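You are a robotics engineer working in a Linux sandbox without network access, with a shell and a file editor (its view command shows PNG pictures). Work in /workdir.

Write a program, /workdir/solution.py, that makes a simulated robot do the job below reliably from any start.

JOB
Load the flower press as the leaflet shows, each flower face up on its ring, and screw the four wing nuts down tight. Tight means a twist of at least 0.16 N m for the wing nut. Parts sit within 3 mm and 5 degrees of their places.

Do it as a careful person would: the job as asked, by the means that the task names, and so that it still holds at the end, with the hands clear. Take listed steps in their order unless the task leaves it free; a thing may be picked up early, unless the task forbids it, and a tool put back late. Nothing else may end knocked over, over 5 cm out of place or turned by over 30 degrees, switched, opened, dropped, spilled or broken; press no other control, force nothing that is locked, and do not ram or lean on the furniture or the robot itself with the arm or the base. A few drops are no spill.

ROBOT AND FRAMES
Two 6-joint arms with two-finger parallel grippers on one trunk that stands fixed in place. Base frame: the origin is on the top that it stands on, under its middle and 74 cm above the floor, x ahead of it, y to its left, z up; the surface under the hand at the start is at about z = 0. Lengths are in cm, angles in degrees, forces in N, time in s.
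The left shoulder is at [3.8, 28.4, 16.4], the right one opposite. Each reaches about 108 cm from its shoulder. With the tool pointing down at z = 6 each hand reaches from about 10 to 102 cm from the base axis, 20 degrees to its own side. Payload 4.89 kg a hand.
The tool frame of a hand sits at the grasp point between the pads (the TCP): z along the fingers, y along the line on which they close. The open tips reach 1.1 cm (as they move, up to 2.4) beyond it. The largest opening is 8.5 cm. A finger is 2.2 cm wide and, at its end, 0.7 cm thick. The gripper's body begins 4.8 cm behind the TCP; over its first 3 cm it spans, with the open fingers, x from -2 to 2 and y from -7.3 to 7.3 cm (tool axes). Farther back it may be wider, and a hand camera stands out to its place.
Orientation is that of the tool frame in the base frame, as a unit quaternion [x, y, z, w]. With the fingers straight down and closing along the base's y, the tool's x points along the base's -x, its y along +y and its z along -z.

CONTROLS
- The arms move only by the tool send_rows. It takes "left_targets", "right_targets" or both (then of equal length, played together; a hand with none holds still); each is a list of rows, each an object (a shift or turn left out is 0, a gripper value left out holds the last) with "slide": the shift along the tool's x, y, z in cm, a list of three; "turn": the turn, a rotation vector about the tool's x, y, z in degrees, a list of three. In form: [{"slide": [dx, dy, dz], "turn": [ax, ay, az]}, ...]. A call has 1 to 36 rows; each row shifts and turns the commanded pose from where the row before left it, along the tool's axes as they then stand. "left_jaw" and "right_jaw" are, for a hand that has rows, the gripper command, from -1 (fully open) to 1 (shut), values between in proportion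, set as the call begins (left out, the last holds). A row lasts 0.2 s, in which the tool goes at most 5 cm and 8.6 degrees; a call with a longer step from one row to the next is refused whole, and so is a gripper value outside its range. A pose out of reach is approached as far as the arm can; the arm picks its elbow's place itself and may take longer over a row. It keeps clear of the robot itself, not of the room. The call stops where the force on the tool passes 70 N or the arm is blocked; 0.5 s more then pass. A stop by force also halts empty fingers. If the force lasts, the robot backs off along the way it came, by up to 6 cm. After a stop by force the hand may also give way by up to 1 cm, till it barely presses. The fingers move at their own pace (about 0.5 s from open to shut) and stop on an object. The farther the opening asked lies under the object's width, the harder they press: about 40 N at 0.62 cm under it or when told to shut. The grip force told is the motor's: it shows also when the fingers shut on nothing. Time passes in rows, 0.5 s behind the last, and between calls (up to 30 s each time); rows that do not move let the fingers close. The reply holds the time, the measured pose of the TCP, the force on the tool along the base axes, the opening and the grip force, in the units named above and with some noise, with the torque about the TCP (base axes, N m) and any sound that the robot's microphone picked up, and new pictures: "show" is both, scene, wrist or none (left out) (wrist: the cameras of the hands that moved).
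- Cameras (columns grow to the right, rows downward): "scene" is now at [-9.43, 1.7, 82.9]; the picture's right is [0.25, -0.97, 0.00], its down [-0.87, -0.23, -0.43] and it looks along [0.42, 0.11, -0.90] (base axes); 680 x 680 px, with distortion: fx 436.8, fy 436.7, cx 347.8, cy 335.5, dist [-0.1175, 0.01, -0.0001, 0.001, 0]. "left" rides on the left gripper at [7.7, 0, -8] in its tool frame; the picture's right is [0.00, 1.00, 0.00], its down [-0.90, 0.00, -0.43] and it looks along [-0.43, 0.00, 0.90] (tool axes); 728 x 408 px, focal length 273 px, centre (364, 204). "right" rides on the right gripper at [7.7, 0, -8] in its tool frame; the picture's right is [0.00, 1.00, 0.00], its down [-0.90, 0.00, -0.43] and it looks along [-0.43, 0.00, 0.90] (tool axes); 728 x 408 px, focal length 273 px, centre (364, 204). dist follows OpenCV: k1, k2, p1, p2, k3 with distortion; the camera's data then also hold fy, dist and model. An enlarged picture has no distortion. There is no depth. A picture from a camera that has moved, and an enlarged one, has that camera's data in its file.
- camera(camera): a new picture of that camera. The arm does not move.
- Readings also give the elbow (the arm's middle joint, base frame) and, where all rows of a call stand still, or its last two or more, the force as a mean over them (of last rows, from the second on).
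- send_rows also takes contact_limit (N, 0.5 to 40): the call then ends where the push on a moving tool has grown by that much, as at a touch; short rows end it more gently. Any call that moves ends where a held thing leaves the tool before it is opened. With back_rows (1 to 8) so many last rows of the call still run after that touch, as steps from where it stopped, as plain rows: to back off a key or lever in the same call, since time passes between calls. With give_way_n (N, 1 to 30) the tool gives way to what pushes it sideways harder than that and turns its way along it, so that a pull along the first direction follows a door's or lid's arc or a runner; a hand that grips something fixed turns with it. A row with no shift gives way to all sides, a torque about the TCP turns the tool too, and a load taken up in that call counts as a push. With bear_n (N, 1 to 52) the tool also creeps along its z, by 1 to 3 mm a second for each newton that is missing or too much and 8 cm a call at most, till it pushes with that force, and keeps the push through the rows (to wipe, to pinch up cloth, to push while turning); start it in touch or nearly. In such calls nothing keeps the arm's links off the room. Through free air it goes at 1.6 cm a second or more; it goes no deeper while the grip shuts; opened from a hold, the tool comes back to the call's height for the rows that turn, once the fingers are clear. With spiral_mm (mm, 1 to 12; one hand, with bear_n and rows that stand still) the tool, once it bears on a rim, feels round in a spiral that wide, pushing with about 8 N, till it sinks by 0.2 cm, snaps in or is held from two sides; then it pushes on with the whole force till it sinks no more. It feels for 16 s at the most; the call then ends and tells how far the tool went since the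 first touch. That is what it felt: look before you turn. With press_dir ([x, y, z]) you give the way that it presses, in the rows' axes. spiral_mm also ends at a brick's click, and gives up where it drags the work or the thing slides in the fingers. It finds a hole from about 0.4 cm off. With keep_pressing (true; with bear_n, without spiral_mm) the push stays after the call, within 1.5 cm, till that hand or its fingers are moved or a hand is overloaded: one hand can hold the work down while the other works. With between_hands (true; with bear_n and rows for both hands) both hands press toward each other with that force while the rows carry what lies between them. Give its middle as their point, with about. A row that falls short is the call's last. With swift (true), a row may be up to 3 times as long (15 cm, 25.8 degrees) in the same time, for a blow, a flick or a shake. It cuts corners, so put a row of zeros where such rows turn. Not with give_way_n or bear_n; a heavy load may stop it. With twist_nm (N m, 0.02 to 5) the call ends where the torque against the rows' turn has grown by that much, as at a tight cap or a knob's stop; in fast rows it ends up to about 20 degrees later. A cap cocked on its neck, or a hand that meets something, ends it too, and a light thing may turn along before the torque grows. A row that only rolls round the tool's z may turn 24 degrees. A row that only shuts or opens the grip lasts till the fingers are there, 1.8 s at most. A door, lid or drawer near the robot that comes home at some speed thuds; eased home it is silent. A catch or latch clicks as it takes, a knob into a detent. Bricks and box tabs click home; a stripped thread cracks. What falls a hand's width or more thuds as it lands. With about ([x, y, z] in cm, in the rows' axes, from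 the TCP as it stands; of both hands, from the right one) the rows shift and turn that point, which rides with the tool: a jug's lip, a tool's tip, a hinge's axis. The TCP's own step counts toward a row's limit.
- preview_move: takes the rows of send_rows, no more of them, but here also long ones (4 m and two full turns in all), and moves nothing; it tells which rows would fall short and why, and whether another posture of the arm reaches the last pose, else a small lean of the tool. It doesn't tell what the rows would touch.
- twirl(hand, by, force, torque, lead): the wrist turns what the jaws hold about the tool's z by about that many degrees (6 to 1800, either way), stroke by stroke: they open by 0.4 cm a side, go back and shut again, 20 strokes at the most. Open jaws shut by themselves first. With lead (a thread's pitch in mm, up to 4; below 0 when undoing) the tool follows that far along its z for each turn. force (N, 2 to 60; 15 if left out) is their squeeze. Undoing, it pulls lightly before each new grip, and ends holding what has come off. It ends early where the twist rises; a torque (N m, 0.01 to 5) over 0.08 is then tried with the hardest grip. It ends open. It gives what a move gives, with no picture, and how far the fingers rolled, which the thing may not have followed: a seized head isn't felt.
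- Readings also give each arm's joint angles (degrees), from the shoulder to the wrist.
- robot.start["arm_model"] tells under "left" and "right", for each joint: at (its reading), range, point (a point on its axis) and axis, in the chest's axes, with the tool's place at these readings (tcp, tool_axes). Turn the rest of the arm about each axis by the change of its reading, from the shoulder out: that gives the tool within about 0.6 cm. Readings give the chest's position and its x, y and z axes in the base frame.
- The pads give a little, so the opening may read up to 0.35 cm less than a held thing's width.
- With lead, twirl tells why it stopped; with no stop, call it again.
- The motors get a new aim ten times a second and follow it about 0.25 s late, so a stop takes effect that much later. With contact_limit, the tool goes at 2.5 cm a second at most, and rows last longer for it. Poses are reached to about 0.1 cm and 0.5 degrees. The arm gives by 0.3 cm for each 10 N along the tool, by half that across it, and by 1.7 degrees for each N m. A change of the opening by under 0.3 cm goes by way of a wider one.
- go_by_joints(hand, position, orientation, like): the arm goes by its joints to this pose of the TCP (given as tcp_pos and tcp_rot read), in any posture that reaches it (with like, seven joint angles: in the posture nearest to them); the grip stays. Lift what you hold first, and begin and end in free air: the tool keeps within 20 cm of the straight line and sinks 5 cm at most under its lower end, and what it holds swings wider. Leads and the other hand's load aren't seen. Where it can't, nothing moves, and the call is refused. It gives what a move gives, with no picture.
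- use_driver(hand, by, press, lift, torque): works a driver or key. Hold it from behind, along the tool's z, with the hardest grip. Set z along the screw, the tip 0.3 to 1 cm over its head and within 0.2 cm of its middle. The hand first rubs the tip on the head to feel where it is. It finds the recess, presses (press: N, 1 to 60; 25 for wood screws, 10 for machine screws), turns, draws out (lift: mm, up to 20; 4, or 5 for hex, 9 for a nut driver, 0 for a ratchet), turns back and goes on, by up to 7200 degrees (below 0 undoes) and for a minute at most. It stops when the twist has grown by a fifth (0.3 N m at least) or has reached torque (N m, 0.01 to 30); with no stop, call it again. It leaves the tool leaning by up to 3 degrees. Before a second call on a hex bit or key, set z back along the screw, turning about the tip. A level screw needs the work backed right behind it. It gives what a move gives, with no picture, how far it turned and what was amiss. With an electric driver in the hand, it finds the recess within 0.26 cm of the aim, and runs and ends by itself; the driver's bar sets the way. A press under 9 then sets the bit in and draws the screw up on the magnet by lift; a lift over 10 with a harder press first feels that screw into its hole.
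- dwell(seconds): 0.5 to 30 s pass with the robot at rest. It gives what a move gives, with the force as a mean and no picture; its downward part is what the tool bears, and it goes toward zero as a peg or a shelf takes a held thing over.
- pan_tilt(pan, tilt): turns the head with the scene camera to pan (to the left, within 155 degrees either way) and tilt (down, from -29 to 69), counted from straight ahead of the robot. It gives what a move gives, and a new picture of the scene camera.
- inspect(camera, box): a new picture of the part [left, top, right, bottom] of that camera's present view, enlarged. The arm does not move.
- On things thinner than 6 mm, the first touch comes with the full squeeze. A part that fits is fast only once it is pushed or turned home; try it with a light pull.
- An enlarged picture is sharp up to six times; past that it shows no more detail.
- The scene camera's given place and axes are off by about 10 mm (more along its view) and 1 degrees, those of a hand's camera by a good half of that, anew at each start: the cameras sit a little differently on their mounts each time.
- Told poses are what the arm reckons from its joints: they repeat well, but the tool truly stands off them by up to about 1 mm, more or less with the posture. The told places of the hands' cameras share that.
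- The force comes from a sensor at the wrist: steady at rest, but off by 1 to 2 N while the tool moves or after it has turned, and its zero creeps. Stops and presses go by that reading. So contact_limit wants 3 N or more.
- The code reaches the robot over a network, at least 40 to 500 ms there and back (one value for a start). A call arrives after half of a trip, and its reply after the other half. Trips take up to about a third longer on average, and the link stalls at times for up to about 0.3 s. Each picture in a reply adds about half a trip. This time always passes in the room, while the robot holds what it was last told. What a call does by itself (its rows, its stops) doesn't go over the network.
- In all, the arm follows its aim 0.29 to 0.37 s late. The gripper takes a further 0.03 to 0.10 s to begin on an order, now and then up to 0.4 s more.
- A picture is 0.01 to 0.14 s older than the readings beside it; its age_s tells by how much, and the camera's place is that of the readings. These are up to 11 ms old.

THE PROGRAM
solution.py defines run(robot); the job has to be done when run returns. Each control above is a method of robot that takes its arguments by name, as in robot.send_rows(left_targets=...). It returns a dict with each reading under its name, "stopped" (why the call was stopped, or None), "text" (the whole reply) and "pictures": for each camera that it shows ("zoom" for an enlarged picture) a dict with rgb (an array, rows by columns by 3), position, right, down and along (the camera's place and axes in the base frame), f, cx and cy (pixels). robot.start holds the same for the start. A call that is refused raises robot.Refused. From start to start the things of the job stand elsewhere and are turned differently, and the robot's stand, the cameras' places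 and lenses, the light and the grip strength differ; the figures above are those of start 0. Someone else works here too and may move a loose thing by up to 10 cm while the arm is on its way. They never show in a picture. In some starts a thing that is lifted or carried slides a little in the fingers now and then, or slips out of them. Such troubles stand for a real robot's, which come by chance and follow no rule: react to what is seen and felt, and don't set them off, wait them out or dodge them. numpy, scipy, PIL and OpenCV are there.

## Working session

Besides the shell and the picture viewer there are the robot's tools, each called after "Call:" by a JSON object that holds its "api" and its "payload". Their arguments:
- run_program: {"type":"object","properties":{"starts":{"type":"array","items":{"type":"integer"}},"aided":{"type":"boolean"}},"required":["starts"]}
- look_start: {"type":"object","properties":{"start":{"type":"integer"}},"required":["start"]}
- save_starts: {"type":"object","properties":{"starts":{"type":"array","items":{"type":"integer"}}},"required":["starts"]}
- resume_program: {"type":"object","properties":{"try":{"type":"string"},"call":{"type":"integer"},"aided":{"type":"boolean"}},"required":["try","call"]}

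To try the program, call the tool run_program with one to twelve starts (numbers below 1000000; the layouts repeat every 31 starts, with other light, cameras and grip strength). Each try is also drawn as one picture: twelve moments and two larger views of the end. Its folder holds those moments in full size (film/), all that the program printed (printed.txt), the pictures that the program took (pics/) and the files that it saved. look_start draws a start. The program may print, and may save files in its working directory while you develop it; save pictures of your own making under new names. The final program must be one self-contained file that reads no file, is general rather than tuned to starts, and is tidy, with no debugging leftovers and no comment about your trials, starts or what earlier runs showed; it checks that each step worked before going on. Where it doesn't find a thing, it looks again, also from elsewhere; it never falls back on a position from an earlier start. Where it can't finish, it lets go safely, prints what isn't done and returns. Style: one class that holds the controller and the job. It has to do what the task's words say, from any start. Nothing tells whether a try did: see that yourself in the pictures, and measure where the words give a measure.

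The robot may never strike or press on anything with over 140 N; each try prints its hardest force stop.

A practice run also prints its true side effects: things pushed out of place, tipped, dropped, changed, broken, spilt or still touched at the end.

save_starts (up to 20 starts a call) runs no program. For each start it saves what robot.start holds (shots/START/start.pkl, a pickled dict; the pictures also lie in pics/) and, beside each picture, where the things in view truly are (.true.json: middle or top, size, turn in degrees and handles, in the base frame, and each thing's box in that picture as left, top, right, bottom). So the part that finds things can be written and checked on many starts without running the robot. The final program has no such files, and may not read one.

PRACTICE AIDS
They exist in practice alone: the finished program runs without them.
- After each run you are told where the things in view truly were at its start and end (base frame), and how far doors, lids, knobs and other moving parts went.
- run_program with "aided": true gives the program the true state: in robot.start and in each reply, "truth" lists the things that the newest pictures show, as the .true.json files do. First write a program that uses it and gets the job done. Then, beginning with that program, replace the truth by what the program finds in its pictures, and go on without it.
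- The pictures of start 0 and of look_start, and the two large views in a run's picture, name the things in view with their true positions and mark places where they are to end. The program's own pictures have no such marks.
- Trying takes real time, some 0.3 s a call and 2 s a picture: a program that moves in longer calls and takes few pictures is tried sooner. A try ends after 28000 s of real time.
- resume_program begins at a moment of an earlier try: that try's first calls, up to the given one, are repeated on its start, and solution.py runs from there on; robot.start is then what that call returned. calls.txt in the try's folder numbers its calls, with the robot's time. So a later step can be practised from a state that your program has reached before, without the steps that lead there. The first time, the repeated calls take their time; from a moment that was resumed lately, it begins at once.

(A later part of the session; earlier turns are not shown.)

```bash
cd /workdir; cat src/00_head.py src/10_geom.py src/15_clear.py
```

```text
"""Loads the flower press: pad, daisies, pad, gerbera, pad, top board, washers, wing nuts."""
from contextlib import suppress
from functools import partial
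from itertools import combinations, islice, product, takewhile
from types import SimpleNamespace

import cv2
import numpy as np
from scipy import ndimage
from scipy.optimize import least_squares
from scipy.spatial.transform import Rotation

UP = np.array([0.0, 0.0, 1.0])
ORIGIN = (0.0, 0.0, 0.0)
NO_LOAD = np.zeros((0, 4))
OTHER = {"left": "right", "right": "left"}
CORNERS = ((1, 1), (1, -1), (-1, -1), (-1, 1))
CROSSWISE = ((1, 1), (-1, -1), (1, -1), (-1, 1))

# Sizes of the parts, in cm.
BASE_HALF, BASE_TOP, BEVEL = 8.0, 1.8, 0.13
BOLT_OFFSET, BOLT_TOP, BOLT_TIP_RADIUS = 6.2, 7.7, 0.3
BLOCK_HALF, BLOCK_TOP = 4.5, 2.5
PAD_HALF, PAD_SIDE_HALF, PAD_THICK = 7.4, 4.2, 0.7
RING_OFFSET, RING_RADIUS, MIDDLE_RING_RADIUS = 2.915, 2.245, 2.955
BOARD_HALF, BOARD_THICK, BOARD_RING_RADIUS = 8.0, 1.2, 4.09
FLOWER_THICK, HEART_HEIGHT, FLOWER_TOP = 0.5, 0.3, 2.3
WASHER_RADIUS, WASHER_HOLE, WASHER_THICK, WASHER_TOP, WASHER_SPACING = 1.2, 0.42, 0.2, 2.0, 5.0
BOSS_HEIGHT, BOSS_RADIUS, BORE_RADIUS, THREAD_PITCH = 1.0, 0.72, 0.43, 0.125
POT_RADIUS, POT_TOP = 7.0, 13.0
LEAFLET_HALF, LEAFLET_LENGTH, LEAFLET_SLOPE = 21.0, 33.0, 54.0

# Parts that are gripped from above: their width between the fingers, how far under that the fingers are told
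# to go, how far the finger tips reach below the face that is measured, that face's height above the part's
# foot, and the heights that the part may lie on.
GRIPS = {
    "daisy": SimpleNamespace(width=4.0, squeeze=0.11, depth=0.5, face=HEART_HEIGHT, rests=(2.0, 0, 1.0)),
    "gerbera": SimpleNamespace(width=5.44, squeeze=0.11, depth=0.5, face=HEART_HEIGHT, rests=(2.0, 0, 1.0)),
    "board": SimpleNamespace(width=3.0, squeeze=3.0, depth=-0.6, face=BOARD_THICK, rests=(BLOCK_TOP, 0)),
    "washer": SimpleNamespace(width=2.4, squeeze=0.55, depth=0.6, face=WASHER_THICK, rests=(1.8, 0, 0.8)),
    "nut": SimpleNamespace(width=1.5, squeeze=0.8, depth=0.78, face=BOSS_HEIGHT, rests=(0, 0.8)),
    "wings": SimpleNamespace(width=3.85, squeeze=0.7, depth=0.75, face=BOSS_HEIGHT, rests=(0, 0.8)),
}
FLOWERS, FLOWER_LEEWAY = ("daisy", "gerbera"), 0.23
FINGER_HALF = 1.1
# The seeming shift that tells of a slide in the fingers, and how far a part that misses a bolt sinks on its tip.
SLIDE_SHOWS, TIP_TAPER = 0.14, 0.15
# How far the idle arm may be swung outward, and how far a hand may lean to reach in beside an arm's foot.
SWINGS, LEANS = (0, 90, 145), (0, -20, -35, -50, -62)
# Pinching a pad: the openings of the fingers, how far they reach over its edge, and its slope in degrees.
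SCOOP_OPENING, LOWER_OPENING, PAD_DEPTH, PAD_SLOPE = 4.0, 2.8, 1.6, 31.0
# Turning a wing nut: the two openings of the fingers, the wrist angle at which a stroke ends, and the twist in N m.
ASTRIDE_WINGS, CLEAR_OF_WINGS, STROKE_END, AIMED_TWIST = 2.1, 4.8, 100, 0.24
TRIES = 6

# The room that each thing takes: middles and half sizes of boxes, from the middle of its upper face.
BOXES = {
    "stack": [((0, 0, -3), (8, 8, 3))],
    "bolts": [((6.2 * x, 6.2 * y, 3), (0.4, 0.4, 2.9)) for x, y in CORNERS],
    "pad": [((0, 0, -2), half) for half in ((7.4, 4.2, 2), (4.2, 7.4, 2), (6.2, 6.2, 2))],
    "block": [((0, 0, -2), (4.5, 4.5, 2))],
    "board": [((0, 0, -2), (8, 8, 2)), ((0, 0, 1.5), (1.5, 1.5, 1.5))],
    "daisy": [((0, 0, -1.5), (2, 2, 1.5))],
    "gerbera": [((0, 0, -1.5), (2.7, 2.7, 1.5))],
    "washer": [((0, 0, -1), (1.2, 1.2, 1))],
    "nut": [((0, 0, 0), (1.9, 0.9, 1.5))],
    "lid": [((0, 0, 1.5), (1.5, 1.5, 1.5))],
    "fitted nut": [((0, 0, 0), (1.9, 1.9, 1.2))],
    "pot": [((0, 0, -6), half) for half in ((7.5, 3.2, 8), (3.2, 7.5, 8), (5.8, 5.8, 8))],
    "leaflet": [((16.5, 0, -1), (17.5, 22, 1.5))],
    "wall": [((20, 0, 0), (20, 200, 200))],
}

# Colours are log(red / green) and log(blue / green).
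TABLE_COLOUR = (-0.21, -0.16)
LIGHTER, GREENER = (1, 1, 1), (-1, 1, 0)
# Which of x, y, z and the turns about them a fit may change.
LEVEL, FLOATING, FREE = [0, 1, 5], [0, 1, 2, 5], [0, 1, 2, 3, 4, 5]


class FlowerPress:
    """Controller and job. Poses are 4x4 matrices in the base frame, in cm."""

    def __init__(self, robot):
        self.robot = robot
        self.now = dict(robot.start)
        self.arms = {hand: self.read_arm(hand) for hand in ("left", "right")}
        self.things, self.rail_places, self.failed_grips = [], [], []
        self.press = {}
        self.stack = self.bolts = self.rail = self.held = self.refuge = None
        self.level = BASE_TOP
        self.pad_shift = np.eye(4)
        self.busy, self.swing = "left", 0
        self.load = {hand: NO_LOAD for hand in self.arms}
        pictures = robot.start["pictures"]
        self.mounts = {hand: np.linalg.inv(self.pose(hand)) @ self.told_pose(pictures[hand]) for hand in self.arms}
        self.corrections = {camera: np.eye(4) for camera in pictures}
        self.offsets = {camera: np.zeros(3) for camera in pictures}
        self.gains = {camera: np.ones(3) for camera in pictures}
        for camera, picture in pictures.items():
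            self.balance_colours(camera, picture)
        self.whole = {camera: self.view(camera, picture) for camera, picture in pictures.items()}
        self.models = self.make_models()
        self.finders = {"pad": self.find_pads, "board": self.find_boards, "daisy": self.find_daisies,
                        "gerbera": self.find_gerberas, "washer": self.find_washers, "nut": self.find_nuts}

    # ------------------------------------------------------------ geometry

    @staticmethod
    def frame(position=(0, 0, 0), rotation=None):
        pose = np.eye(4)
        pose[:3, 3] = position
        if rotation is not None:
            pose[:3, :3] = rotation
        return pose

    @staticmethod
    def spin(axis, degrees):
        return cv2.Rodrigues(np.asarray(axis, float) * np.radians(degrees))[0]

    @staticmethod
    def apply(pose, points):
        return np.asarray(points, float) @ pose[:3, :3].T + pose[:3, 3]

    @staticmethod
    def wrap(angle, period=360.0):
        return (angle + period / 2) % period - period / 2

    @staticmethod
    def yaw_of(pose):
        return np.degrees(np.arctan2(pose[1, 0], pose[0, 0]))

    @staticmethod
    def angle_about(axis, start, end):
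        start, end = start - axis * (axis @ start), end - axis * (axis @ end)
        return np.degrees(np.arctan2(axis @ np.cross(start, end), start @ end))

    @staticmethod
    def gap(start, end):
        """Distance and angle from one pose to another."""
        turn = Rotation.from_matrix(start[:3, :3].T @ end[:3, :3]).magnitude()
        return np.linalg.norm(end[:3, 3] - start[:3, 3]), np.degrees(turn)

    @staticmethod
    def coordinates(pose):
        """Position, and rotation vector in degrees."""
        return np.r_[pose[:3, 3], Rotation.from_matrix(pose[:3, :3]).as_rotvec(degrees=True)]

    def flat(self, position, yaw=0.0):
        return self.frame(position, self.spin(UP, yaw))

    def shifted(self, pose, shift):
        return self.frame(shift) @ pose

    def pointing_down(self, position, yaw=0.0, lean=0.0):
        """Tool pose with the fingers down; the camera looks toward yaw, more so with lean."""
        return self.frame(position, self.spin(UP, yaw) @ self.spin((0, 1, 0), 180 - lean))

    def between(self, start, end, share):
        turn = Rotation.from_matrix(start[:3, :3].T @ end[:3, :3]).as_rotvec()
        return self.frame(start[:3, 3] + share * (end[:3, 3] - start[:3, 3]),
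                          start[:3, :3] @ cv2.Rodrigues(turn * share)[0])

    @staticmethod
    def tip_reach(opening):
        """How far the finger tips stand beyond the TCP."""
        return 2.4 - 0.93 * (5.715 - np.sqrt(5.715 ** 2 - (opening / 2 - 0.5) ** 2))

    # ---------------------------------------------------------- kinematics

    def read_arm(self, hand):
        model = self.robot.start["arm_model"][hand]
        real = [i for i, axis in enumerate(model["axis"]) if any(axis)]
        chest = self.frame(self.now["chest position"], np.array(self.now["chest axes"]).T)
        axes = np.array(model["axis"])[real] @ chest[:3, :3].T
        axes /= np.linalg.norm(axes, axis=1, keepdims=True)
        points = self.apply(chest, np.array(model["point"])[real])
        tool_axes = Rotation.from_matrix(np.array(model["tool_axes"]).T).as_matrix()
        tool = chest @ self.frame(model["tcp"], tool_axes)
        wrist = points[5] + axes[5] * (axes[5] @ (points[4] - points[5]))
        elbow_cap = points[2] + axes[1] * (axes[1] @ (points[1] - points[2]))
        outward = (points[4] - points[3]) / np.linalg.norm(points[4] - points[3])
        onward = (wrist - points[4]) / np.linalg.norm(wrist - points[4])
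        links = [(0, points[0], points[1] + 0.1 * (points[1] - points[0]), 6.5),
                 (1, points[1], elbow_cap, 6.0), (2, points[2], points[3], 4.5),
                 (3, points[3] - 4 * outward, points[4], 4.2), (4, points[4] - 4 * onward, wrist, 4.2),
                 (5, wrist - 4 * tool[:3, 2], tool[:3, 3] - 11.5 * tool[:3, 2], 4.0)]
        return SimpleNamespace(real=real, at=np.array(model["at"])[real], axes=axes, points=points, tool=tool,
                               limits=np.array(model["range"])[real], wrist=wrist, links=links)

    def joints(self, hand):
        return np.array(self.now[hand + "_joint angles"], float)[self.arms[hand].real]

    def winding(self, hand, joints=None):
        """The angle of the wrist's last joint, counted the way that the tool turns about its own z."""
        arm = self.arms[hand]
        return (self.joints(hand) if joints is None else joints)[5] * np.sign(arm.axes[5] @ arm.tool[:3, 2])

    def link_moves(self, hand, joints):
        arm, move, moves = self.arms[hand], np.eye(4), []
        for axis, point, turn in zip(arm.axes, arm.points, joints - arm.at):
            rotation = self.spin(axis, turn)
            move = move @ self.frame(point - rotation @ point, rotation)
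            moves.append(move)
        return moves

    def forward(self, hand, joints):
        return self.link_moves(hand, joints)[-1] @ self.arms[hand].tool

    def inverse(self, hand, pose):
        """Joint angles for a tool pose in the elbow-up posture, or None where there are none."""
        arm = self.arms[hand]
        foot, normal = arm.points[0], arm.axes[1]
        move = pose @ np.linalg.inv(arm.tool)
        wrist = self.apply(move, arm.wrist) - foot
        offset, radius = (arm.wrist - foot) @ normal, np.hypot(*wrist[:2])
        if radius < abs(offset) + 2.5:
            return None
        pan = self.angle_about(UP, normal, wrist) + np.degrees(np.arccos(offset / radius))
        rotation = self.spin(UP, -pan) @ move[:3, :3]
        roll_axis = rotation @ arm.axes[5]
        if abs(roll_axis @ normal) > 0.96:
            return None
        pitch = self.angle_about(normal, np.cross(normal, arm.axes[5]), np.cross(normal, roll_axis))
        pitched = self.spin(normal, pitch)
        swing = self.angle_about(pitched @ arm.axes[4], pitched @ arm.axes[5], roll_axis)
        swung = pitched @ self.spin(arm.axes[4], swing)
        roll = self.angle_about(roll_axis, swung @ arm.tool[:3, 0], rotation @ arm.tool[:3, 0])
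        end = foot + self.spin(UP, -pan) @ wrist + pitched @ (arm.points[3] - arm.wrist)
        upper, fore, span = (v - normal * (v @ normal) for v in (
            arm.points[2] - arm.points[1], arm.points[3] - arm.points[2], end - arm.points[1]))
        cosine = (span @ span - upper @ upper - fore @ fore) / (2 * np.linalg.norm(upper) * np.linalg.norm(fore))
        if abs(cosine) > 0.97:
            return None
        bent = self.angle_about(normal, upper, fore)
        bend = np.sign(bent) * np.degrees(np.arccos(cosine)) - bent
        lift = self.angle_about(normal, upper + self.spin(normal, bend) @ fore, span)
        turns = np.array([pan * arm.axes[0][2], lift, bend * np.sign(arm.axes[2] @ normal),
                          (pitch - lift - bend) * np.sign(arm.axes[3] @ normal), swing, roll])
        middle = arm.limits.mean(axis=1)
        joints = middle + self.wrap(arm.at + turns - middle)
        inside = (joints > arm.limits[:, 0] + 4) & (joints < arm.limits[:, 1] - 4)
        return joints if inside.all() else None

    # ----------------------------------------------------------- clearance

    def boxes(self, ignore):
        """Moves into the frames of the things' boxes, and the boxes' half sizes."""
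        boxes = [(np.linalg.inv(thing.pose @ self.frame(middle)), half) for thing in self.things
                 if not any(thing is other for other in ignore) for middle, half in BOXES[thing.kind]]
        boxes.append((self.frame((0, 0, 50)), (200, 200, 50 - 3 * any(other == "table" for other in ignore))))
        return [np.array(part) for part in zip(*boxes)]

    def spheres(self, hand, joints, opening):
        """Rows of x, y, z, radius that cover the upper arm, the rest of the arm, and the hand with its load."""
        arm, moves, parts = self.arms[hand], self.link_moves(hand, joints), []
        for link, start, end, radius in arm.links:
            points = np.linspace(start, end, int(np.linalg.norm(end - start) / 3) + 2)
            parts.append(np.c_[self.apply(moves[link], points), np.full(len(points), radius)])
        half = opening / 2
        tool = [(0, 0, -7.5, 2.8), (7.7, 0, -8.5, 2.4), (5, 0, -10.5, 2.0)]
        for side in (-1, 1):
            tool += [(0, side * (4.5 + opening / 10), -6.5, 2.0), (0, side * (half + 1.2), -3.0, 1.5),
                     (0, side * (half + 0.3), self.tip_reach(opening) - 1.2, 1.1)]
        tool = np.vstack([tool, self.load[hand]])
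        tool[:, :3] = self.apply(moves[-1] @ arm.tool, tool[:, :3])
        return np.vstack(parts[:2]), np.vstack(parts[2:]), tool

    @staticmethod
    def sphere_gap(first, second):
        distance = np.linalg.norm(first[:, None, :3] - second[None, :, :3], axis=2)
        return (distance - first[:, None, 3] - second[None, :, 3]).min()

    def gauge(self, hand, opening=None, ignore=()):
        """A function that gives, for an arm's joint angles, the least gap between it and all else.

        ignore holds things to leave out; with "table" that too, and with "parked" the other arm counts as parked.
        """
        opening = self.width(hand) if opening is None else opening
        other = OTHER[hand]
        parked = any(item == "parked" for item in ignore)
        posture = self.inverse(other, self.parking(other)) if parked else self.joints(other)
        feet = np.array([(*arm.points[0][:2], z, 6.5) for arm in self.arms.values() for z in range(1, 18, 4)])
        mast = np.vstack([np.linspace((0, 0, 10, 2.2), (-14, 0, 80, 2.2), 24), (0, 0, 1, 5.5), (0, 0, 9, 5), (-7, 0, 10, 3)])
        mast[:, :3] = self.apply(self.flat(ORIGIN, self.now["head pan, tilt"][0]), mast[:, :3])
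        others = np.vstack([*self.spheres(other, posture, self.width(other)), mast])
        into, halves = self.boxes(ignore)

        def room(joints):
            upper, arm, tool = self.spheres(hand, joints, opening)
            moving, own = np.vstack([arm, tool]), np.vstack([feet, upper])
            out = np.abs(moving[:, :3] @ into[:, :3, :3].transpose(0, 2, 1) + into[:, None, :3, 3]) - halves[:, None]
            distance = np.linalg.norm(np.maximum(out, 0), axis=2) + np.minimum(out.max(axis=2), 0)
            return min(self.sphere_gap(np.vstack([upper, moving]), others) - 1.5, self.sphere_gap(arm[-12:], own) - 0.5,
                       self.sphere_gap(tool, own) - 1.8, (distance - moving[:, 3]).min())

        return room

    def postures(self, hand, poses):
        """Joint angles along a run of poses, or None if the arm can't follow them."""
        postures = []
        for pose in poses:
            joints = self.inverse(hand, pose)
            if joints is None or (postures and np.abs(joints - postures[-1]).max() > 45):
                return None
            postures.append(joints)
        return postures

    def clearance(self, hand, poses, opening=None, ignore=(), give_up=-np.inf):
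        """Least gap between the arm and all else over a run of poses; -inf if it can't follow them."""
        postures, least = self.postures(hand, poses), np.inf
        if postures is None:
            return -np.inf
        for gap in map(self.gauge(hand, opening, ignore), postures):
            least = min(least, gap)
            if least <= give_up:
                break
        return least

    def slack(self, hand, pose):
        """How far the elbow and the wrist are from their ends at a pose, on about the scale of a gap in cm."""
        joints, (low, high) = self.inverse(hand, pose), self.arms[hand].limits.T
        return min((joints[2] - low[2] - 14) / 8, (high[2] - joints[2] - 5) / 2, (high[5] - abs(joints[5]) - 6) / 10)

    def line(self, *poses):
        """Poses at short steps along straight lines through the given ones."""
        steps = [poses[0]]
        for start, end in zip(poses, poses[1:]):
            distance, angle = self.gap(start, end)
            count = int(max(distance / 3, angle / 7)) + 1
            steps += [self.between(start, end, (i + 1) / count) for i in range(count)]
        return steps

    def joint_steps(self, hand, first, last):
        """Joint angles at short, even steps from one posture to another."""
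        distance = self.gap(self.forward(hand, first), self.forward(hand, last))[0]
        return list(np.linspace(first, last, int(max(np.abs(last - first).max() / 6, distance / 3.5)) + 2))

    def sweep(self, hand, start, end, postures=None):
        """Poses from one to another through the given postures, or with all joints turning evenly."""
        first, last = self.inverse(hand, start), self.inverse(hand, end)
        if first is None or last is None:
            return [start, end]
        postures = postures or self.joint_steps(hand, first, last)
        errors = [np.linalg.inv(self.forward(hand, joints)) @ pose for joints, pose in ((first, start), (last, end))]
        return [self.forward(hand, joints) @ self.between(*errors, share)
                for joints, share in zip(postures, np.linspace(0, 1, len(postures)))]

    def explore(self, hand, ends, roomy):
        """Postures from one end to the other, found by growing a random tree from each until they meet; or None."""
        random = np.random.default_rng(0)

        def free(joints):
            again = self.inverse(hand, self.forward(hand, joints))
            return again is not None and np.abs(again - joints).max() < 3 and roomy(joints)

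        def grow(tree, target):
            branch = tree[np.argmin([np.abs(branch[-1] - target).sum() for branch in tree])]
            for joints in takewhile(free, self.joint_steps(hand, branch[-1], target)[1:]):
                branch = branch + [joints]
                tree.append(branch)
            return branch

        trees = [[[end]] for end in ends]
        for turn in range(150):
            tip = grow(trees[turn % 2], ends[0] + random.random() * (ends[1] - ends[0]) + random.normal(0, 30, 6))[-1]
            if np.allclose(grow(trees[1 - turn % 2], tip)[-1], tip):
                way = grow(trees[0], tip) + grow(trees[1], tip)[::-1]
                for _ in range(25):
                    first, last = np.sort(random.choice(len(way), 2, replace=False))
                    shortcut = self.joint_steps(hand, way[first], way[last])
                    if len(shortcut) <= last - first and all(map(free, shortcut)):
                        way[first:last + 1] = shortcut
                return way
        return None

    def detours(self, hand, start, goal):
        """Runs of poses from start to goal, from the most direct to the highest and widest."""
        foot = self.arms[hand].points[0]
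        for wide, height in sorted(product((0, 10, 20), (0, 14, 20, 27, 36)), key=sum):
            first, last = (self.shifted(pose, UP * max(0, height - pose[2, 3])) for pose in (start, goal))
            for way in (self.line, partial(self.sweep, hand)):
                middle = way(first, last)
                if wide:
                    halfway = middle[len(middle) // 2]
                    outward = (halfway[:3, 3] - foot) * (1, 1, 0)
                    halfway = self.shifted(halfway, outward * wide / np.linalg.norm(outward))
                    middle = way(first, halfway) + way(halfway, last)[1:]
                yield self.line(start, first)[:-1] + middle + self.line(last, goal)[1:]

    def routes(self, hand, start, goal, opening=None, ignore=()):
        """Clear runs of poses from start to goal: the plain ones with ample room, a winding one, then tight ones."""
        room, ends = self.gauge(hand, opening, ignore), [self.inverse(hand, pose) for pose in (start, goal)]
        if any(end is None for end in ends):
            return
        gaps = [room(end) for end in ends]

        def free(wanted, joints):
            """Near an end that has less room than is wanted, that much will do."""
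            pose = self.forward(hand, joints)
            away = [np.dot(self.gap(pose, end), (1, 1 / 8)) for end in (start, goal)]
            return room(joints) > min(wanted, *(gap - 0.3 + max(0, far - 3) / 4 for gap, far in zip(gaps, away)))

        def plain(wanted):
            for poses in self.detours(hand, start, goal):
                postures = self.postures(hand, poses)
                if postures and all(free(wanted, joints) for joints in postures):
                    yield poses

        yield from plain(1.5)
        winding = self.explore(hand, ends, partial(free, 1.5))
        if winding:
            yield self.sweep(hand, start, goal, winding)
        yield from plain(0.2)

    def in_reach(self, hand, poses):
        """Whether the robot itself finds that the arm can go through these poses from where it stands."""
        turns = [sum(np.multiply(self.gap(*pair), (1, 0.5))) for pair in zip(poses, poses[1:])]
        kept = list(range(len(poses)))
        while len(kept) > 36:
            kept.pop(1 + int(np.argmin([sum(turns[before:after]) for before, after in zip(kept, kept[2:])])))
        rows = self.rows(self.pose(hand), [poses[index] for index in kept], np.inf, np.inf)
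        try:
            text = self.call("preview_move", **{hand + "_targets": rows})["text"]
        except self.robot.Refused:
            return False
        if "fall short" in text: self.debug("preview", hand, poses[-1][:3, 3], text[28:110])
        return "fall short" not in text

    def way_to(self, hand, goal, *onward, opening=None):
        """A clear route to goal that the arm can follow, and follow on from there; or None."""
        routes = islice(self.routes(hand, self.pose(hand), goal, opening), 1 if onward else 5)
        return next((poses for poses in routes if self.in_reach(hand, poses[1:] + list(onward))), None)

    def in_view(self, hand, pose, point):
        """How far the arm at a pose stays from the head camera's line of sight to a point."""
        camera = self.whole["scene"].told[:3, 3]
        sight = np.c_[np.linspace(point, camera, 30)[4:], np.zeros(26)]
        return self.sphere_gap(sight, np.vstack(self.spheres(hand, self.inverse(hand, pose), 1.0)[:2]))
```

```bash
cd /workdir; cat src/55_pick.py src/60_board.py src/65_bolts.py
```

```text
    # ------------------------------------------------- gripping from above

    def grip_pose(self, grip, pose, yaw, lean=0):
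        """Tool pose for a grip on a part; a finger that leans reaches down with its corner."""
        size = GRIPS[grip]
        corner = pose[:3, 3] + self.spin(UP, yaw) @ (FINGER_HALF * max(1 + lean / 50, -0.1), 0, -size.depth)
        return self.pointing_down(corner, yaw, lean) @ self.frame((FINGER_HALF, 0, -self.tip_reach(size.width)))

    def way_in(self, grip, pose, yaw, lean=0):
        """Tool poses that lead to a grip: with the camera over the part, ready to go down, nearly there, and there.

        A hand that leans far comes in level, since it can get closer to an arm's foot low down.
        """
        goal = self.grip_pose(grip, pose, yaw, lean)
        near = self.shifted(goal, self.spin(UP, yaw) @ ((2.4, 0, 0.1) if lean < -20 else (0, 0, 0.9)))
        ready = self.shifted(near, (7.1 if grip == "board" else 3.6) * UP)
        return [self.shifted(ready, self.spin(UP, yaw) @ (self.mounts["left"][0, 3], 0, 5)), ready, near, goal]

    def grips(self, thing, awkward):
        """Grips and yaws for a part: a washer across its rail, a nut by its boss or, just to move it, by its wing tips."""
        yaw = self.yaw_of(thing.pose)
        if thing.kind == "nut":
            turns = [("nut", 0)] + [("nut", 22), ("nut", -22), ("wings", 90), ("wings", 78), ("wings", 102)] * awkward
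            return [(grip, yaw + turn + half) for grip, turn in turns for half in (0, 180)]
        if thing.kind == "washer" and self.rail is not None and abs(thing.pose[2, 3] - WASHER_TOP) < 0.3:
            return [("washer", self.rail), ("washer", self.rail + 180)]
        return [(thing.kind, turn) for turn in range(0, 360, 30)]

    def pick_plans(self, things, leans):
        """Ways to grip one of the parts, those with enough room and little travel first."""
        plans = []
        for thing, hand, lean in product(things, self.arms, leans):
            for grip, yaw in self.grips(thing, leans == LEANS):
                path = self.way_in(grip, thing.pose, yaw, lean)
                ignore = (thing, "table", "parked", self.stack if self.in_press(thing.pose) else None)
                room = self.clearance(hand, self.line(*path), GRIPS[grip].width + 1.2, ignore, -1)
                if room <= -1:
                    continue
                room = min(room, 1.5, *(self.slack(hand, pose) for pose in path[1:]))
                roll = abs(self.wrap(yaw - self.heading(hand, thing.pose[:3, 3])))
                failures = sum(np.dot(self.gap(path[-1], tried), (1, 0.1)) < 2 for tried in self.failed_grips)
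                merit = room - self.gap(self.pose(hand), path[0])[0] / 200 - roll / 500 + lean / 60
                plans.append(SimpleNamespace(merit=merit - failures - (grip != thing.kind) / 2, room=room - failures,
                                             thing=thing, hand=hand, grip=grip, yaw=yaw, lean=lean, path=path))
        return sorted(plans, key=lambda plan: -plan.merit)

    def plan_pick(self, things):
        """A way to grip one of the parts, upright if there is room for that."""
        leans = [(0,), LEANS] if things[0].kind in ("washer", "nut") else [(0,)]
        for tight, some, self.swing in product((False, True), leans, SWINGS):
            plans = [plan for plan in self.pick_plans(things, some) if (plan.room < 0.3) == tight]
            for plan in sorted(plans[:30], key=lambda plan: plan.hand != plans[0].hand):
                self.take_over(plan.hand)
                if self.way_to(plan.hand, *plan.path):
                    return plan
        raise RuntimeError(f"no hand has room to grip a {things[0].kind}")

    def refine(self, view, kind, pose):
        """A part's exact pose at the height of a rough one, and how well it fits."""
        if kind == "nut":
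            pose, share = self.find_flat_ring(view, pose, BORE_RADIUS, BOSS_RADIUS, 0.8)
            return pose, 1.6 * share
        if kind == "board":
            return self.fit([view], kind, pose, FLOATING, (0.4, 0.2, 0.15))
        return self.fit([view], kind, pose, [0, 1], (0.45, 0.3, 0.2, 0.2))

    def sight(self, hand, thing, within):
        """The camera's place and the part's pose in an enlarged picture, if the part is about where it was."""
        grip, best = GRIPS[thing.kind], (0.45, None)
        view = self.zoom(hand, thing.pose[:3, 3], 12 if thing.kind == "board" else 3.2 + within)
        for height in (thing.pose[2, 3], *np.add(grip.rests, grip.face)):
            expected = self.on_level(thing.pose, height, view)
            for pose in self.finders[thing.kind](view, height) or [expected]:
                if self.gap(pose, expected)[0] < within + 1:
                    pose, share = self.refine(view, thing.kind, pose)
                    self.debug("sight", thing.kind, share, pose[:3, 3], self.yaw_of(pose))
                    best = max(best, (share, pose), key=lambda fit: fit[0])
            if best[0] > 0.7:
                break
        return view.pose[:3, 3], best[1]

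    def locate(self, hand, thing, grip, yaw, lean=0):
        """Measures a part from two sides and ends above it; a part that isn't there is forgotten."""
        rays = []
        for index, within in enumerate((2.0, 1.5)):
            self.travel(hand, self.way_in(grip, thing.pose, yaw, lean)[index], GRIPS[grip].width + 1.2)
            camera, pose = self.sight(hand, thing, within)
            if pose is None:
                self.forget(thing)
                raise RuntimeError(f"a {thing.kind} is not where it was")
            rays.append((camera, pose[:3, 3] - camera))
            thing.pose, thing.measured = self.flat(pose[:3, 3], self.yaw_of(thing.pose if index else pose)), True
        (first, along), (second, across) = rays
        lengths = np.linalg.lstsq(np.c_[along, -across], second - first, rcond=None)[0]
        point = first + lengths[0] * along
        miss = np.linalg.norm(point - second - lengths[1] * across)
        self.debug("locate", thing.kind, point, "miss", miss)
        self.require(miss < 0.25 and abs(point[2] - thing.pose[2, 3]) < 1.2, f"a {thing.kind} moved while it was measured")
        thing.pose = self.flat(point, self.yaw_of(thing.pose))

    def close_on_flower(self, hand, opening):
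        """Shuts the fingers in short steps until they just bear on a flower; more would crush it."""
        for tighter in np.arange(7) * 0.03:
            self.set_jaws(hand, opening - tighter + 0.33)
            self.set_jaws(hand, opening - tighter)
            if self.now[hand + "_finger_force"] >= 0.45:
                return

    def take_up(self, plan):
        """Measures a part, grips it and lifts it."""
        thing, hand, kind, grip = plan.thing, plan.hand, plan.thing.kind, GRIPS[plan.grip]
        self.debug("pick", kind, hand, thing.pose[:3, 3], plan.grip, plan.yaw, plan.lean, plan.room, self.swing)
        yaw = plan.yaw - self.yaw_of(thing.pose)
        self.failed_grips.append(plan.path[-1])
        self.locate(hand, thing, plan.grip, plan.yaw, plan.lean)
        yaw = plan.yaw + self.wrap(yaw + self.yaw_of(thing.pose) - plan.yaw, 180) * (kind == "nut")
        *_, ready, near, goal = self.way_in(plan.grip, thing.pose, yaw, plan.lean)
        self.require(self.postures(hand, [ready, near, goal]) and self.in_reach(hand, [ready, near, goal]),
                     f"a {kind} is out of reach")
        self.set_jaws(hand, grip.width + 0.7 - plan.lean / 100)
        self.require(not self.move(hand, ready, near, step=0.5, swing=5, contact_limit=5), f"the way to a {kind} is blocked")
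        touched = self.move(hand, goal, step=0.15, contact_limit=4)
        self.require(self.gap(self.pose(hand), goal)[0] < max(0.4, grip.depth if touched else 0),
                     f"the fingers do not get down to a {kind}")
        if touched:
            self.slide(hand, 0.06 * UP)
        else:
            self.settle(hand, goal[:3, 3], 0.08, 2)
        if kind in FLOWERS:
            self.close_on_flower(hand, grip.width - grip.squeeze)
        else:
            self.set_jaws(hand, grip.width - grip.squeeze)
        show(self, hand, "gripped")
        here = self.pose(hand)
        out = [self.shifted(here, near[:3, 3] - goal[:3, 3] + rise * UP) for rise in (0, 3.1)]
        self.held = SimpleNamespace(hand=hand, kind=kind, pose=np.linalg.inv(here) @ thing.pose, width=grip.width,
                                    back=[*out[::-1], here], opening=grip.width + 0.8, away=out)
        self.move(hand, *out, step=1.3)
        self.forget(thing)
        self.require(self.still_held(hand), f"the {kind} did not come along")
        self.failed_grips.pop()
        if kind == "board" and thing.pose[2, 3] > BLOCK_TOP:
            self.note("block", self.shifted(thing.pose, -BOARD_THICK * UP))
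        if kind == "washer" and not plan.lean and abs(thing.pose[2, 3] - WASHER_TOP) < 0.3:
            self.rail_places.append(self.flat(thing.pose[:3, 3], yaw))
        spots = [(x, y, -0.6) for x, y in product(np.linspace(-7.2, 7.2, 7), repeat=2)] if kind == "board" else [ORIGIN]
        radius = BOXES[kind][0][1][0] if len(spots) == 1 else 1.1
        self.load[hand] = np.c_[self.apply(self.held.pose, spots), np.full(len(spots), radius)]

    def set_aside(self, plan):
        """Sets a part that was taken in an awkward grip down where there is room for a good one."""
        hand, kind = plan.hand, plan.thing.kind
        if kind == "washer":
            places = [place @ self.flat(ORIGIN, half) for place in self.rail_places for half in (0, 180)]
        else:
            places = [block.pose @ self.flat(BOSS_HEIGHT * UP, turn) for block in self.known("block") for turn in range(0, 360, 45)]
        goals = [self.pointing_down(place[:3, 3], self.yaw_of(place), plan.lean) @ self.frame(-self.held.pose[:3, 3])
                 for place in places]
        rooms = [min(self.clearance(hand, [self.shifted(goal, 2 * UP)]), 1.0) - self.gap(self.pose(hand), goal) @ np.array([0.005, 0.002])
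                 for goal in goals]
        roomy = [goals[index] for index in np.argsort(rooms)[::-1] if rooms[index] > -1]
        goal = next((goal for goal in roomy if self.way_to(hand, self.shifted(goal, 4 * UP), goal)), None)
        self.require(goal is not None, f"there is no place to set a {kind} down")
        self.travel(hand, self.shifted(goal, 4 * UP))
        self.require(self.still_held(hand), f"the {kind} has slipped out")
        self.move(hand, self.shifted(goal, 0.8 * UP), step=1.0)
        self.move(hand, goal, step=0.15, contact_limit=4)
        pose = self.pose(hand) @ self.held.pose
        self.note(kind, self.flat(pose[:3, 3], self.yaw_of(pose)))
        self.release(hand, self.held.opening)
        self.slide(hand, 5 * UP, step=1.5)

    def strays(self, kind, place):
        """The loose parts that lie in the press, the one nearest to a place first."""
        return sorted((thing for thing in self.known(kind) if self.in_press(thing.pose)),
                      key=lambda thing: np.linalg.norm(thing.pose[:3, 3] - place))

    def pick(self, kind, place=ORIGIN):
        """Takes up a part for a place with an upright hand and gives that hand; strays come first."""
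        for _ in range(3):
            plan = self.plan_pick(self.strays(kind, place)[:1] or self.stock(kind))
            self.take_up(plan)
            if not plan.lean and plan.grip == kind:
                return plan.hand
            self.set_aside(plan)
        raise RuntimeError(f"no {kind} lies where it can be gripped upright")

    def still_held(self, hand):
        """Whether the part is between the fingers; measures anew where it is in them."""
        held = self.held
        if held is None or held.hand != hand or abs(self.width(hand) - held.width) > 0.3:
            return False
        if held.kind == "pad":
            return True
        expected = self.pose(hand) @ held.pose
        view = self.zoom(hand, expected[:3, 3], 12 if held.kind == "board" else 2.4)
        if held.kind == "board":
            pose, share = self.fit([view], "board", expected, FREE)
        else:
            pose, share = self.refine(view, held.kind, expected)
        self.debug("in hand", held.kind, share, self.coordinates(np.linalg.inv(expected) @ pose))
        if share > 0.3:
            before, held.pose = held.pose[0, 3], self.mounts[hand] @ np.linalg.inv(view.told) @ pose
            self.debug("held at", held.pose[:3, 3], held.pose[0, 3] - before)
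            if held.kind != "board" and held.pose[0, 3] > before + SLIDE_SHOWS:
                self.shift_along_sight(0, before)
        return share > 0.3

    def shift_along_sight(self, axis, value):
        """Corrects the held part's place along the camera's line of sight, till one tool coordinate has a value.

        The camera looks at it aslant, so a part that has slid down in the fingers seems to have come forward.
        """
        camera = (self.mounts[self.held.hand] @ self.corrections[self.held.hand])[:3, 3]
        ray = self.held.pose[:3, 3] - camera
        self.held.pose[:3, 3] = camera + ray * (value - camera[axis]) / ray[axis]

    def release(self, hand, opening):
        self.held, self.load[hand] = None, NO_LOAD
        self.set_jaws(hand, opening)

    def best_yaw(self, hand, kind, pose, yaws, measuring=False):
        """The yaw that leaves the most room at a place in the press; measuring needs room for a look from above."""
        def path(yaw):
            goal = self.grip_pose(kind, pose, yaw)
            return [*self.way_in(kind, pose, yaw)[:measuring], self.shifted(goal, 7 * UP), goal]

        def merit(yaw):
            room = self.clearance(hand, path(yaw), GRIPS[kind].width + 0.8, (self.stack, "table"))
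            return min(room, 1.5) - abs(self.wrap(yaw - self.heading(hand, pose[:3, 3]))) / 500

        for yaw in sorted(yaws, key=merit, reverse=True):
            if self.way_to(hand, *path(yaw)):
                return yaw
        raise RuntimeError(f"the {hand} hand has no room at the place for a {kind}")

    def hold_over(self, hand, point, height):
        """Brings the middle of the held part straight over a point, with the TCP at a height."""
        position = np.array([*(point - self.pose(hand)[:3, :3] @ self.held.pose[:3, 3])[:2], height])
        self.slide(hand, position - self.pose(hand)[:3, 3] + 0.2 * UP)
        self.settle(hand, position, 0.04, 4)

    def view_of_stack(self):
        """An enlarged picture of the stack from straight above, past the fingers of the hand that is at work."""
        self.take_over(self.busy)
        middle = self.pad_seat(self.busy, 0, self.level)[:3, 3]
        yaw = self.heading(self.busy, middle)
        yaw += self.wrap(self.yaw_of(self.press[self.busy]) - yaw, 90)
        self.require(self.look_down(self.busy, middle, self.level + 30, yaw, 14.5), "there is no room to look at the press")
        return self.zoom(self.busy, middle, 12)

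    def note_strays(self, view, kind, places, within):
        """Notes the parts that lie on the stack, but not in one of the places."""
        self.forget(*[thing for thing in self.known(kind) if self.in_press(thing.pose)])
        for pose in self.finders[kind](view, self.level + GRIPS[kind].face):
            pose, share = self.refine(view, kind, pose)
            if share > 0.5 and self.in_press(pose) and all(np.hypot(*(pose[:3, 3] - place)[:2]) > within for place in places):
                self.debug("stray", kind, pose[:3, 3])
                self.note(kind, pose)

    # ------------------------------------------------------------- flowers

    def flower_place(self, hand, corner, share=0.5):
        """Where a flower's heart belongs: between its ring's place in the press (share 0) and the ring itself (1)."""
        seat = self.pad_seat(hand, 0, self.level + HEART_HEIGHT)
        return self.apply(self.between(seat, seat @ self.pad_shift, share), np.array([*corner, 0]) * RING_OFFSET)

    def bare_rings(self, kind, corners):
        """Looks at the top pad and gives the rings that have no flower on their middle."""
        view, seat = self.view_of_stack(), self.pad_seat(self.busy, 0, self.level)
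        pad, share = self.fit([view], "pad", seat)
        if share > 0.4:
            self.pad_shift = np.linalg.inv(seat) @ pad
        places = {corner: self.flower_place(self.busy, corner) for corner in corners}
        fits = {corner: self.refine(view, kind, self.flat(place)) for corner, place in places.items()}
        self.debug("rings", share, self.coordinates(self.pad_shift), [(round(share, 2), (pose[:2, 3] - places[c][:2]).round(2).tolist()) for c, (pose, share) in fits.items()])
        filled = [corner for corner, (pose, share) in fits.items() if share > 0.6 and all(
            np.linalg.norm(pose[:3, 3] - self.flower_place(self.busy, corner, end)) < FLOWER_LEEWAY for end in (0, 1))]
        self.note_strays(view, kind, [places[corner] for corner in filled], 1.0)
        return [corner for corner, place in places.items() if corner not in filled
                and (self.strays(kind, place) or self.chart(view, self.flat(place), 0.5, 0.05).blue.mean() > 0.5)]

    def lay_flower(self, kind, corner):
        """Lays a flower on a ring; where one has just missed it, the aim leans the other way."""
        place = self.flower_place(self.busy, corner)
        misses = [(stray.pose[:3, 3] - place) * (1, 1, 0) for stray in self.strays(kind, place)]
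        hand, grip = self.pick(kind, place), GRIPS[kind]
        place = self.flower_place(hand, corner) - sum(miss / 2 for miss in misses if np.linalg.norm(miss) < 0.4)
        turns = np.degrees(np.arctan2(corner[1], corner[0])) + np.array([0, 180]) if any(corner) else np.arange(0, 360, 45)
        yaw = self.best_yaw(hand, kind, self.flat(place), self.yaw_of(self.press[hand]) + turns)
        goal = self.grip_pose(kind, self.flat(place), yaw)
        self.travel(hand, self.shifted(goal, (BOLT_TOP + 3 - self.level) * UP))
        self.move(hand, self.shifted(goal, 1.8 * UP), step=1.5)
        self.require(self.still_held(hand), f"the {kind} has slipped out")
        self.hold_over(hand, place, self.level + 0.12 + max(self.tip_reach(grip.width), self.held.pose[2, 3] + HEART_HEIGHT))
        self.release(hand, grip.width + 0.7)
        self.slide(hand, 8 * UP, step=2)
        self.stack.pose = self.shifted(self.stack.pose, (self.level + FLOWER_THICK - self.stack.pose[2, 3]) * UP)

    # ----------------------------------------------------------- top board

    def lay_board(self):
        hand = self.pick("board")
        seat = self.pad_seat(hand, 0, self.level + BOARD_THICK)
        square = self.yaw_of(seat) + self.yaw_of(self.pose(hand)) + 180 - self.yaw_of(self.pose(hand) @ self.held.pose)
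        load, self.load[hand] = self.load[hand], NO_LOAD
        seat = seat @ self.flat(ORIGIN, self.best_yaw(hand, "board", seat, square + np.arange(0, 360, 90)) - square)
        self.load[hand], rise = load, BOLT_TOP - self.level
        hiding_base = self.shifted(seat, (rise + 2) * UP) @ np.linalg.inv(self.held.pose) @ self.frame((2, 0, 0))
        for offset in ((0, 0, 0), (0, 0, 0), (0.15, 0, 0), (-0.15, 0, 0), (0, 0.15, 0), (0, -0.15, 0), None):
            self.travel(hand, hiding_base)
            self.require(offset and self.still_held(hand), "the top board does not go over the bolts")
            goal = self.shifted(seat, (rise + 0.4) * UP + offset) @ np.linalg.inv(self.held.pose)
            self.move(hand, self.shifted(goal, UP), goal, step=0.7, swing=2)
            self.settle(hand, goal[:3, 3], 0.05, 4)
            short = rise + 0.4
            for push in (7, 12):
                if short > 0.4:
                    self.slide(hand, -(short + 0.3) * UP, step=0.15, contact_limit=push)
                    short = (self.pose(hand) @ self.held.pose)[2, 3] - seat[2, 3]
                    self.debug("board short", short)
            if short <= 0.4:
                break
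            self.slide(hand, (rise + 1 - short) * UP)
        self.release(hand, GRIPS["board"].width + 1.5)
        self.slide(hand, 7 * UP, step=2)
        self.level += BOARD_THICK
        self.stack.pose = self.shifted(self.stack.pose, BOARD_THICK * UP)
        self.note("lid", self.stack.pose)

    # ---------------------------------------------------- washers and nuts

    def on_bolt(self, hand, corner, height):
        return self.apply(self.press[hand], (*np.multiply(corner, BOLT_OFFSET), height - BASE_TOP))

    def thread_on(self, hand, corner, depth):
        """Measures a bolt's tip and slips the held washer or nut over it, far enough to stay and at most by depth."""
        kind, grip = self.held.kind, GRIPS[self.held.kind]
        tip = self.on_bolt(hand, corner, BOLT_TOP)
        place = self.flat(tip + grip.face * UP)
        yaw = self.best_yaw(hand, kind, self.shifted(place, 3 * UP), self.heading(hand, tip) + np.arange(0, 360, 45), True)
        self.travel(hand, self.way_in(kind, place, yaw)[0])
        seen, share = self.find_flat_ring(self.zoom(hand, tip, 1.2), self.flat(tip), 0, BOLT_TIP_RADIUS, 0.35)
        self.debug("tip", share, seen[:3, 3] - tip)
        tip = seen[:3, 3] if share > 0.35 else tip
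        self.move(hand, self.shifted(self.grip_pose(kind, place, yaw), 2 * UP))
        for offset in ((0, 0, 0), (0, 0, 0), (-0.13, 0, 0), (0.13, 0, 0), (0, 0.13, 0), (0, -0.13, 0)):
            self.require(self.still_held(hand), f"the {kind} has slipped out")
            touching = BOLT_TOP + grip.face + self.held.pose[2, 3]
            self.hold_over(hand, tip + self.pose(hand)[:3, :3] @ offset, touching + 0.45)
            self.slide(hand, -(depth + 0.45) * UP, step=0.12, contact_limit=4)
            reached = touching - self.pose(hand)[2, 3]
            if TIP_TAPER < reached < 0.5:
                self.debug("pushing again", reached)
                self.slide(hand, (reached - depth) * UP, step=0.08, contact_limit=5)
                reached = touching - self.pose(hand)[2, 3]
            self.debug("threaded", kind, reached)
            if reached > 0.45:
                self.release(hand, grip.width + 0.8)
                self.slide(hand, 4 * UP, step=2)
                return
            self.shift_along_sight(2, self.held.pose[2, 3] + max(TIP_TAPER - reached, 0))
            self.slide(hand, 1.0 * UP)
        raise RuntimeError(f"the {kind} does not go over its bolt")

    def bare_bolts(self):
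        """Looks at the top board and gives the bolts that have no washer round them."""
        view = self.view_of_stack()
        places = {corner: self.on_bolt(self.busy, corner, self.level + WASHER_THICK) for corner in CROSSWISE}
        charts = {corner: self.chart(view, self.flat(place), 0.9, 0.05) for corner, place in places.items()}
        self.debug("bolts", [(chart.wood | chart.brown | chart.yellow).mean().round(2) for chart in charts.values()])
        self.note_strays(view, "washer", places.values(), 1.2)
        return [corner for corner, chart in charts.items() if (chart.wood | chart.brown | chart.yellow).mean() > 0.35]

    def lay_washer(self, corner):
        hand = self.pick("washer")
        below = max(self.tip_reach(GRIPS["washer"].width) - self.held.pose[2, 3] - WASHER_THICK, 0)
        self.thread_on(hand, corner, BOLT_TOP - self.level - below - 0.2)

    def bolts_without_nuts(self):
        """Looks at the top board and gives the bolts that have no nut on them."""
        view = self.view_of_stack()
        self.forget(*self.known("fitted nut"))
        places = {corner: self.on_bolt(self.busy, corner, BOLT_TOP) for corner in CROSSWISE}
        bare = []
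        for corner, place in places.items():
            chart = self.chart(view, self.flat(place), 0.8, 0.05)
            self.debug("brass", chart.yellow.mean())
            if chart.yellow.mean() > 0.25:
                self.note("fitted nut", self.flat(place))
            else:
                bare.append(corner)
        self.note_strays(view, "nut", places.values(), 1.5)
        return bare

    def lay_nut(self, corner):
        self.thread_on(self.pick("nut"), corner, 1.0)

    def straddle(self, hand, nut, height):
        """Tool pose with a finger on either side of a nut's wings, and with room for the wrist to turn on."""
        yaw = self.yaw_of(self.pose(hand)) + 180
        winding = self.winding(hand) + yaw - self.yaw_of(nut.pose)
        return self.pointing_down((*nut.pose[:2, 3], height), yaw + self.winding(hand) - self.wrap(winding + 35, 180) + 35)

    def stroke(self, hand, briskly):
        """Turns the wrist to the end of its stroke; True, with the fingers open, if the nut came tight on the way.

        The sensor's zero wanders as the wrist turns, so the twist is taken against a reading with the fingers open.
        """
        if briskly:
            self.roll(hand, STROKE_END - self.winding(hand), 16, twist_nm=0.2)
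        twists = [self.now[hand + "_torque"][2]]
        while (winding := self.winding(hand)) < STROKE_END - 4:
            step = 8 if twists[-1] - min(twists[-5:]) < 0.08 and twists[-1] - min(twists) < 0.16 else 3
            stopped = self.roll(hand, step)
            self.require("left the tool" in stopped if stopped else self.winding(hand) > winding + 0.3,
                         "the hand is stopped while it turns a nut")
            twists.append(self.now[hand + "_torque"][2])
            if twists[-1] - min(twists) >= AIMED_TWIST:
                self.set_jaws(hand, CLEAR_OF_WINGS)
                self.debug("probe", self.winding(hand), np.array(twists[-9:]), self.now[hand + "_torque"][2])
                twists = [self.now[hand + "_torque"][2], twists[-1]]
                if twists[1] - twists[0] >= AIMED_TWIST:
                    return True
                self.set_jaws(hand, ASTRIDE_WINGS)
        return False

    def hand_for_nut(self, place):
        """A hand whose wrist has room to turn both ways over a place; gets the other one out of its way."""
        for self.swing, hand in product(SWINGS, sorted(self.arms, key=lambda hand: hand != self.busy)):
            middle = self.pointing_down(place, self.heading(hand, place))
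            joints = self.inverse(hand, middle)
            if joints is None:
                continue
            turns = np.linspace(-STROKE_END - 30, STROKE_END + 10, 9) - self.winding(hand, joints)
            poses = [self.nudged(middle, (0, 0, 0, 0, 0, turn)) for turn in turns]
            if self.clearance(hand, poses, CLEAR_OF_WINGS, (self.stack, self.bolts, "parked", *self.known("fitted nut"))) > 0:
                self.take_over(hand)
                if self.way_to(hand, self.shifted(poses[0], 4 * UP), *poses):
                    return hand
        raise RuntimeError("no hand has room to turn a nut")

    def screw_down(self, corner):
        """Pushes a nut round by its wings, half a turn at a time, until it is tight on its washer."""
        if corner in self.bolts_without_nuts():
            self.lay_nut(corner)
        seated = self.level + WASHER_THICK + BOSS_HEIGHT
        height = seated + 0.15 + self.tip_reach(ASTRIDE_WINGS)
        hand = self.hand_for_nut(self.on_bolt(self.busy, corner, height))
        nut = SimpleNamespace(kind="nut", pose=self.flat(self.on_bolt(hand, corner, BOLT_TOP + 0.2)))
        yaws = self.heading(hand, nut.pose[:3, 3]) + np.arange(0, 360, 45)
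        self.locate(hand, nut, "nut", self.best_yaw(hand, "nut", self.shifted(nut.pose, 3 * UP), yaws, True))
        start = self.straddle(hand, nut, height)
        self.travel(hand, self.shifted(start, 3.5 * UP), ASTRIDE_WINGS)
        self.set_jaws(hand, ASTRIDE_WINGS)
        self.require(not self.move(hand, start, step=0.5, contact_limit=5), "the way to a nut's wings is blocked")
        to_go = nut.pose[2, 3] - seated
        while True:
            self.settle(hand, start[:3, 3], 0.08, 3)
            if self.stroke(hand, to_go > 0.19):
                break
            self.debug("stroke", to_go, self.winding(hand), self.pose(hand)[:3, 3], self.width(hand), self.now[hand + "_torque"][2])
            to_go -= THREAD_PITCH / 2
            self.require(to_go > -0.4, "a nut turns without getting tight")
            self.set_jaws(hand, CLEAR_OF_WINGS)
            self.require(not self.roll(hand, -2 * STROKE_END), "the hand is stopped while it turns back")
            self.set_jaws(hand, ASTRIDE_WINGS)
        self.slide(hand, 4 * UP, step=2)
        self.require(to_go < 0.3, "a nut is stuck above its washer")
```

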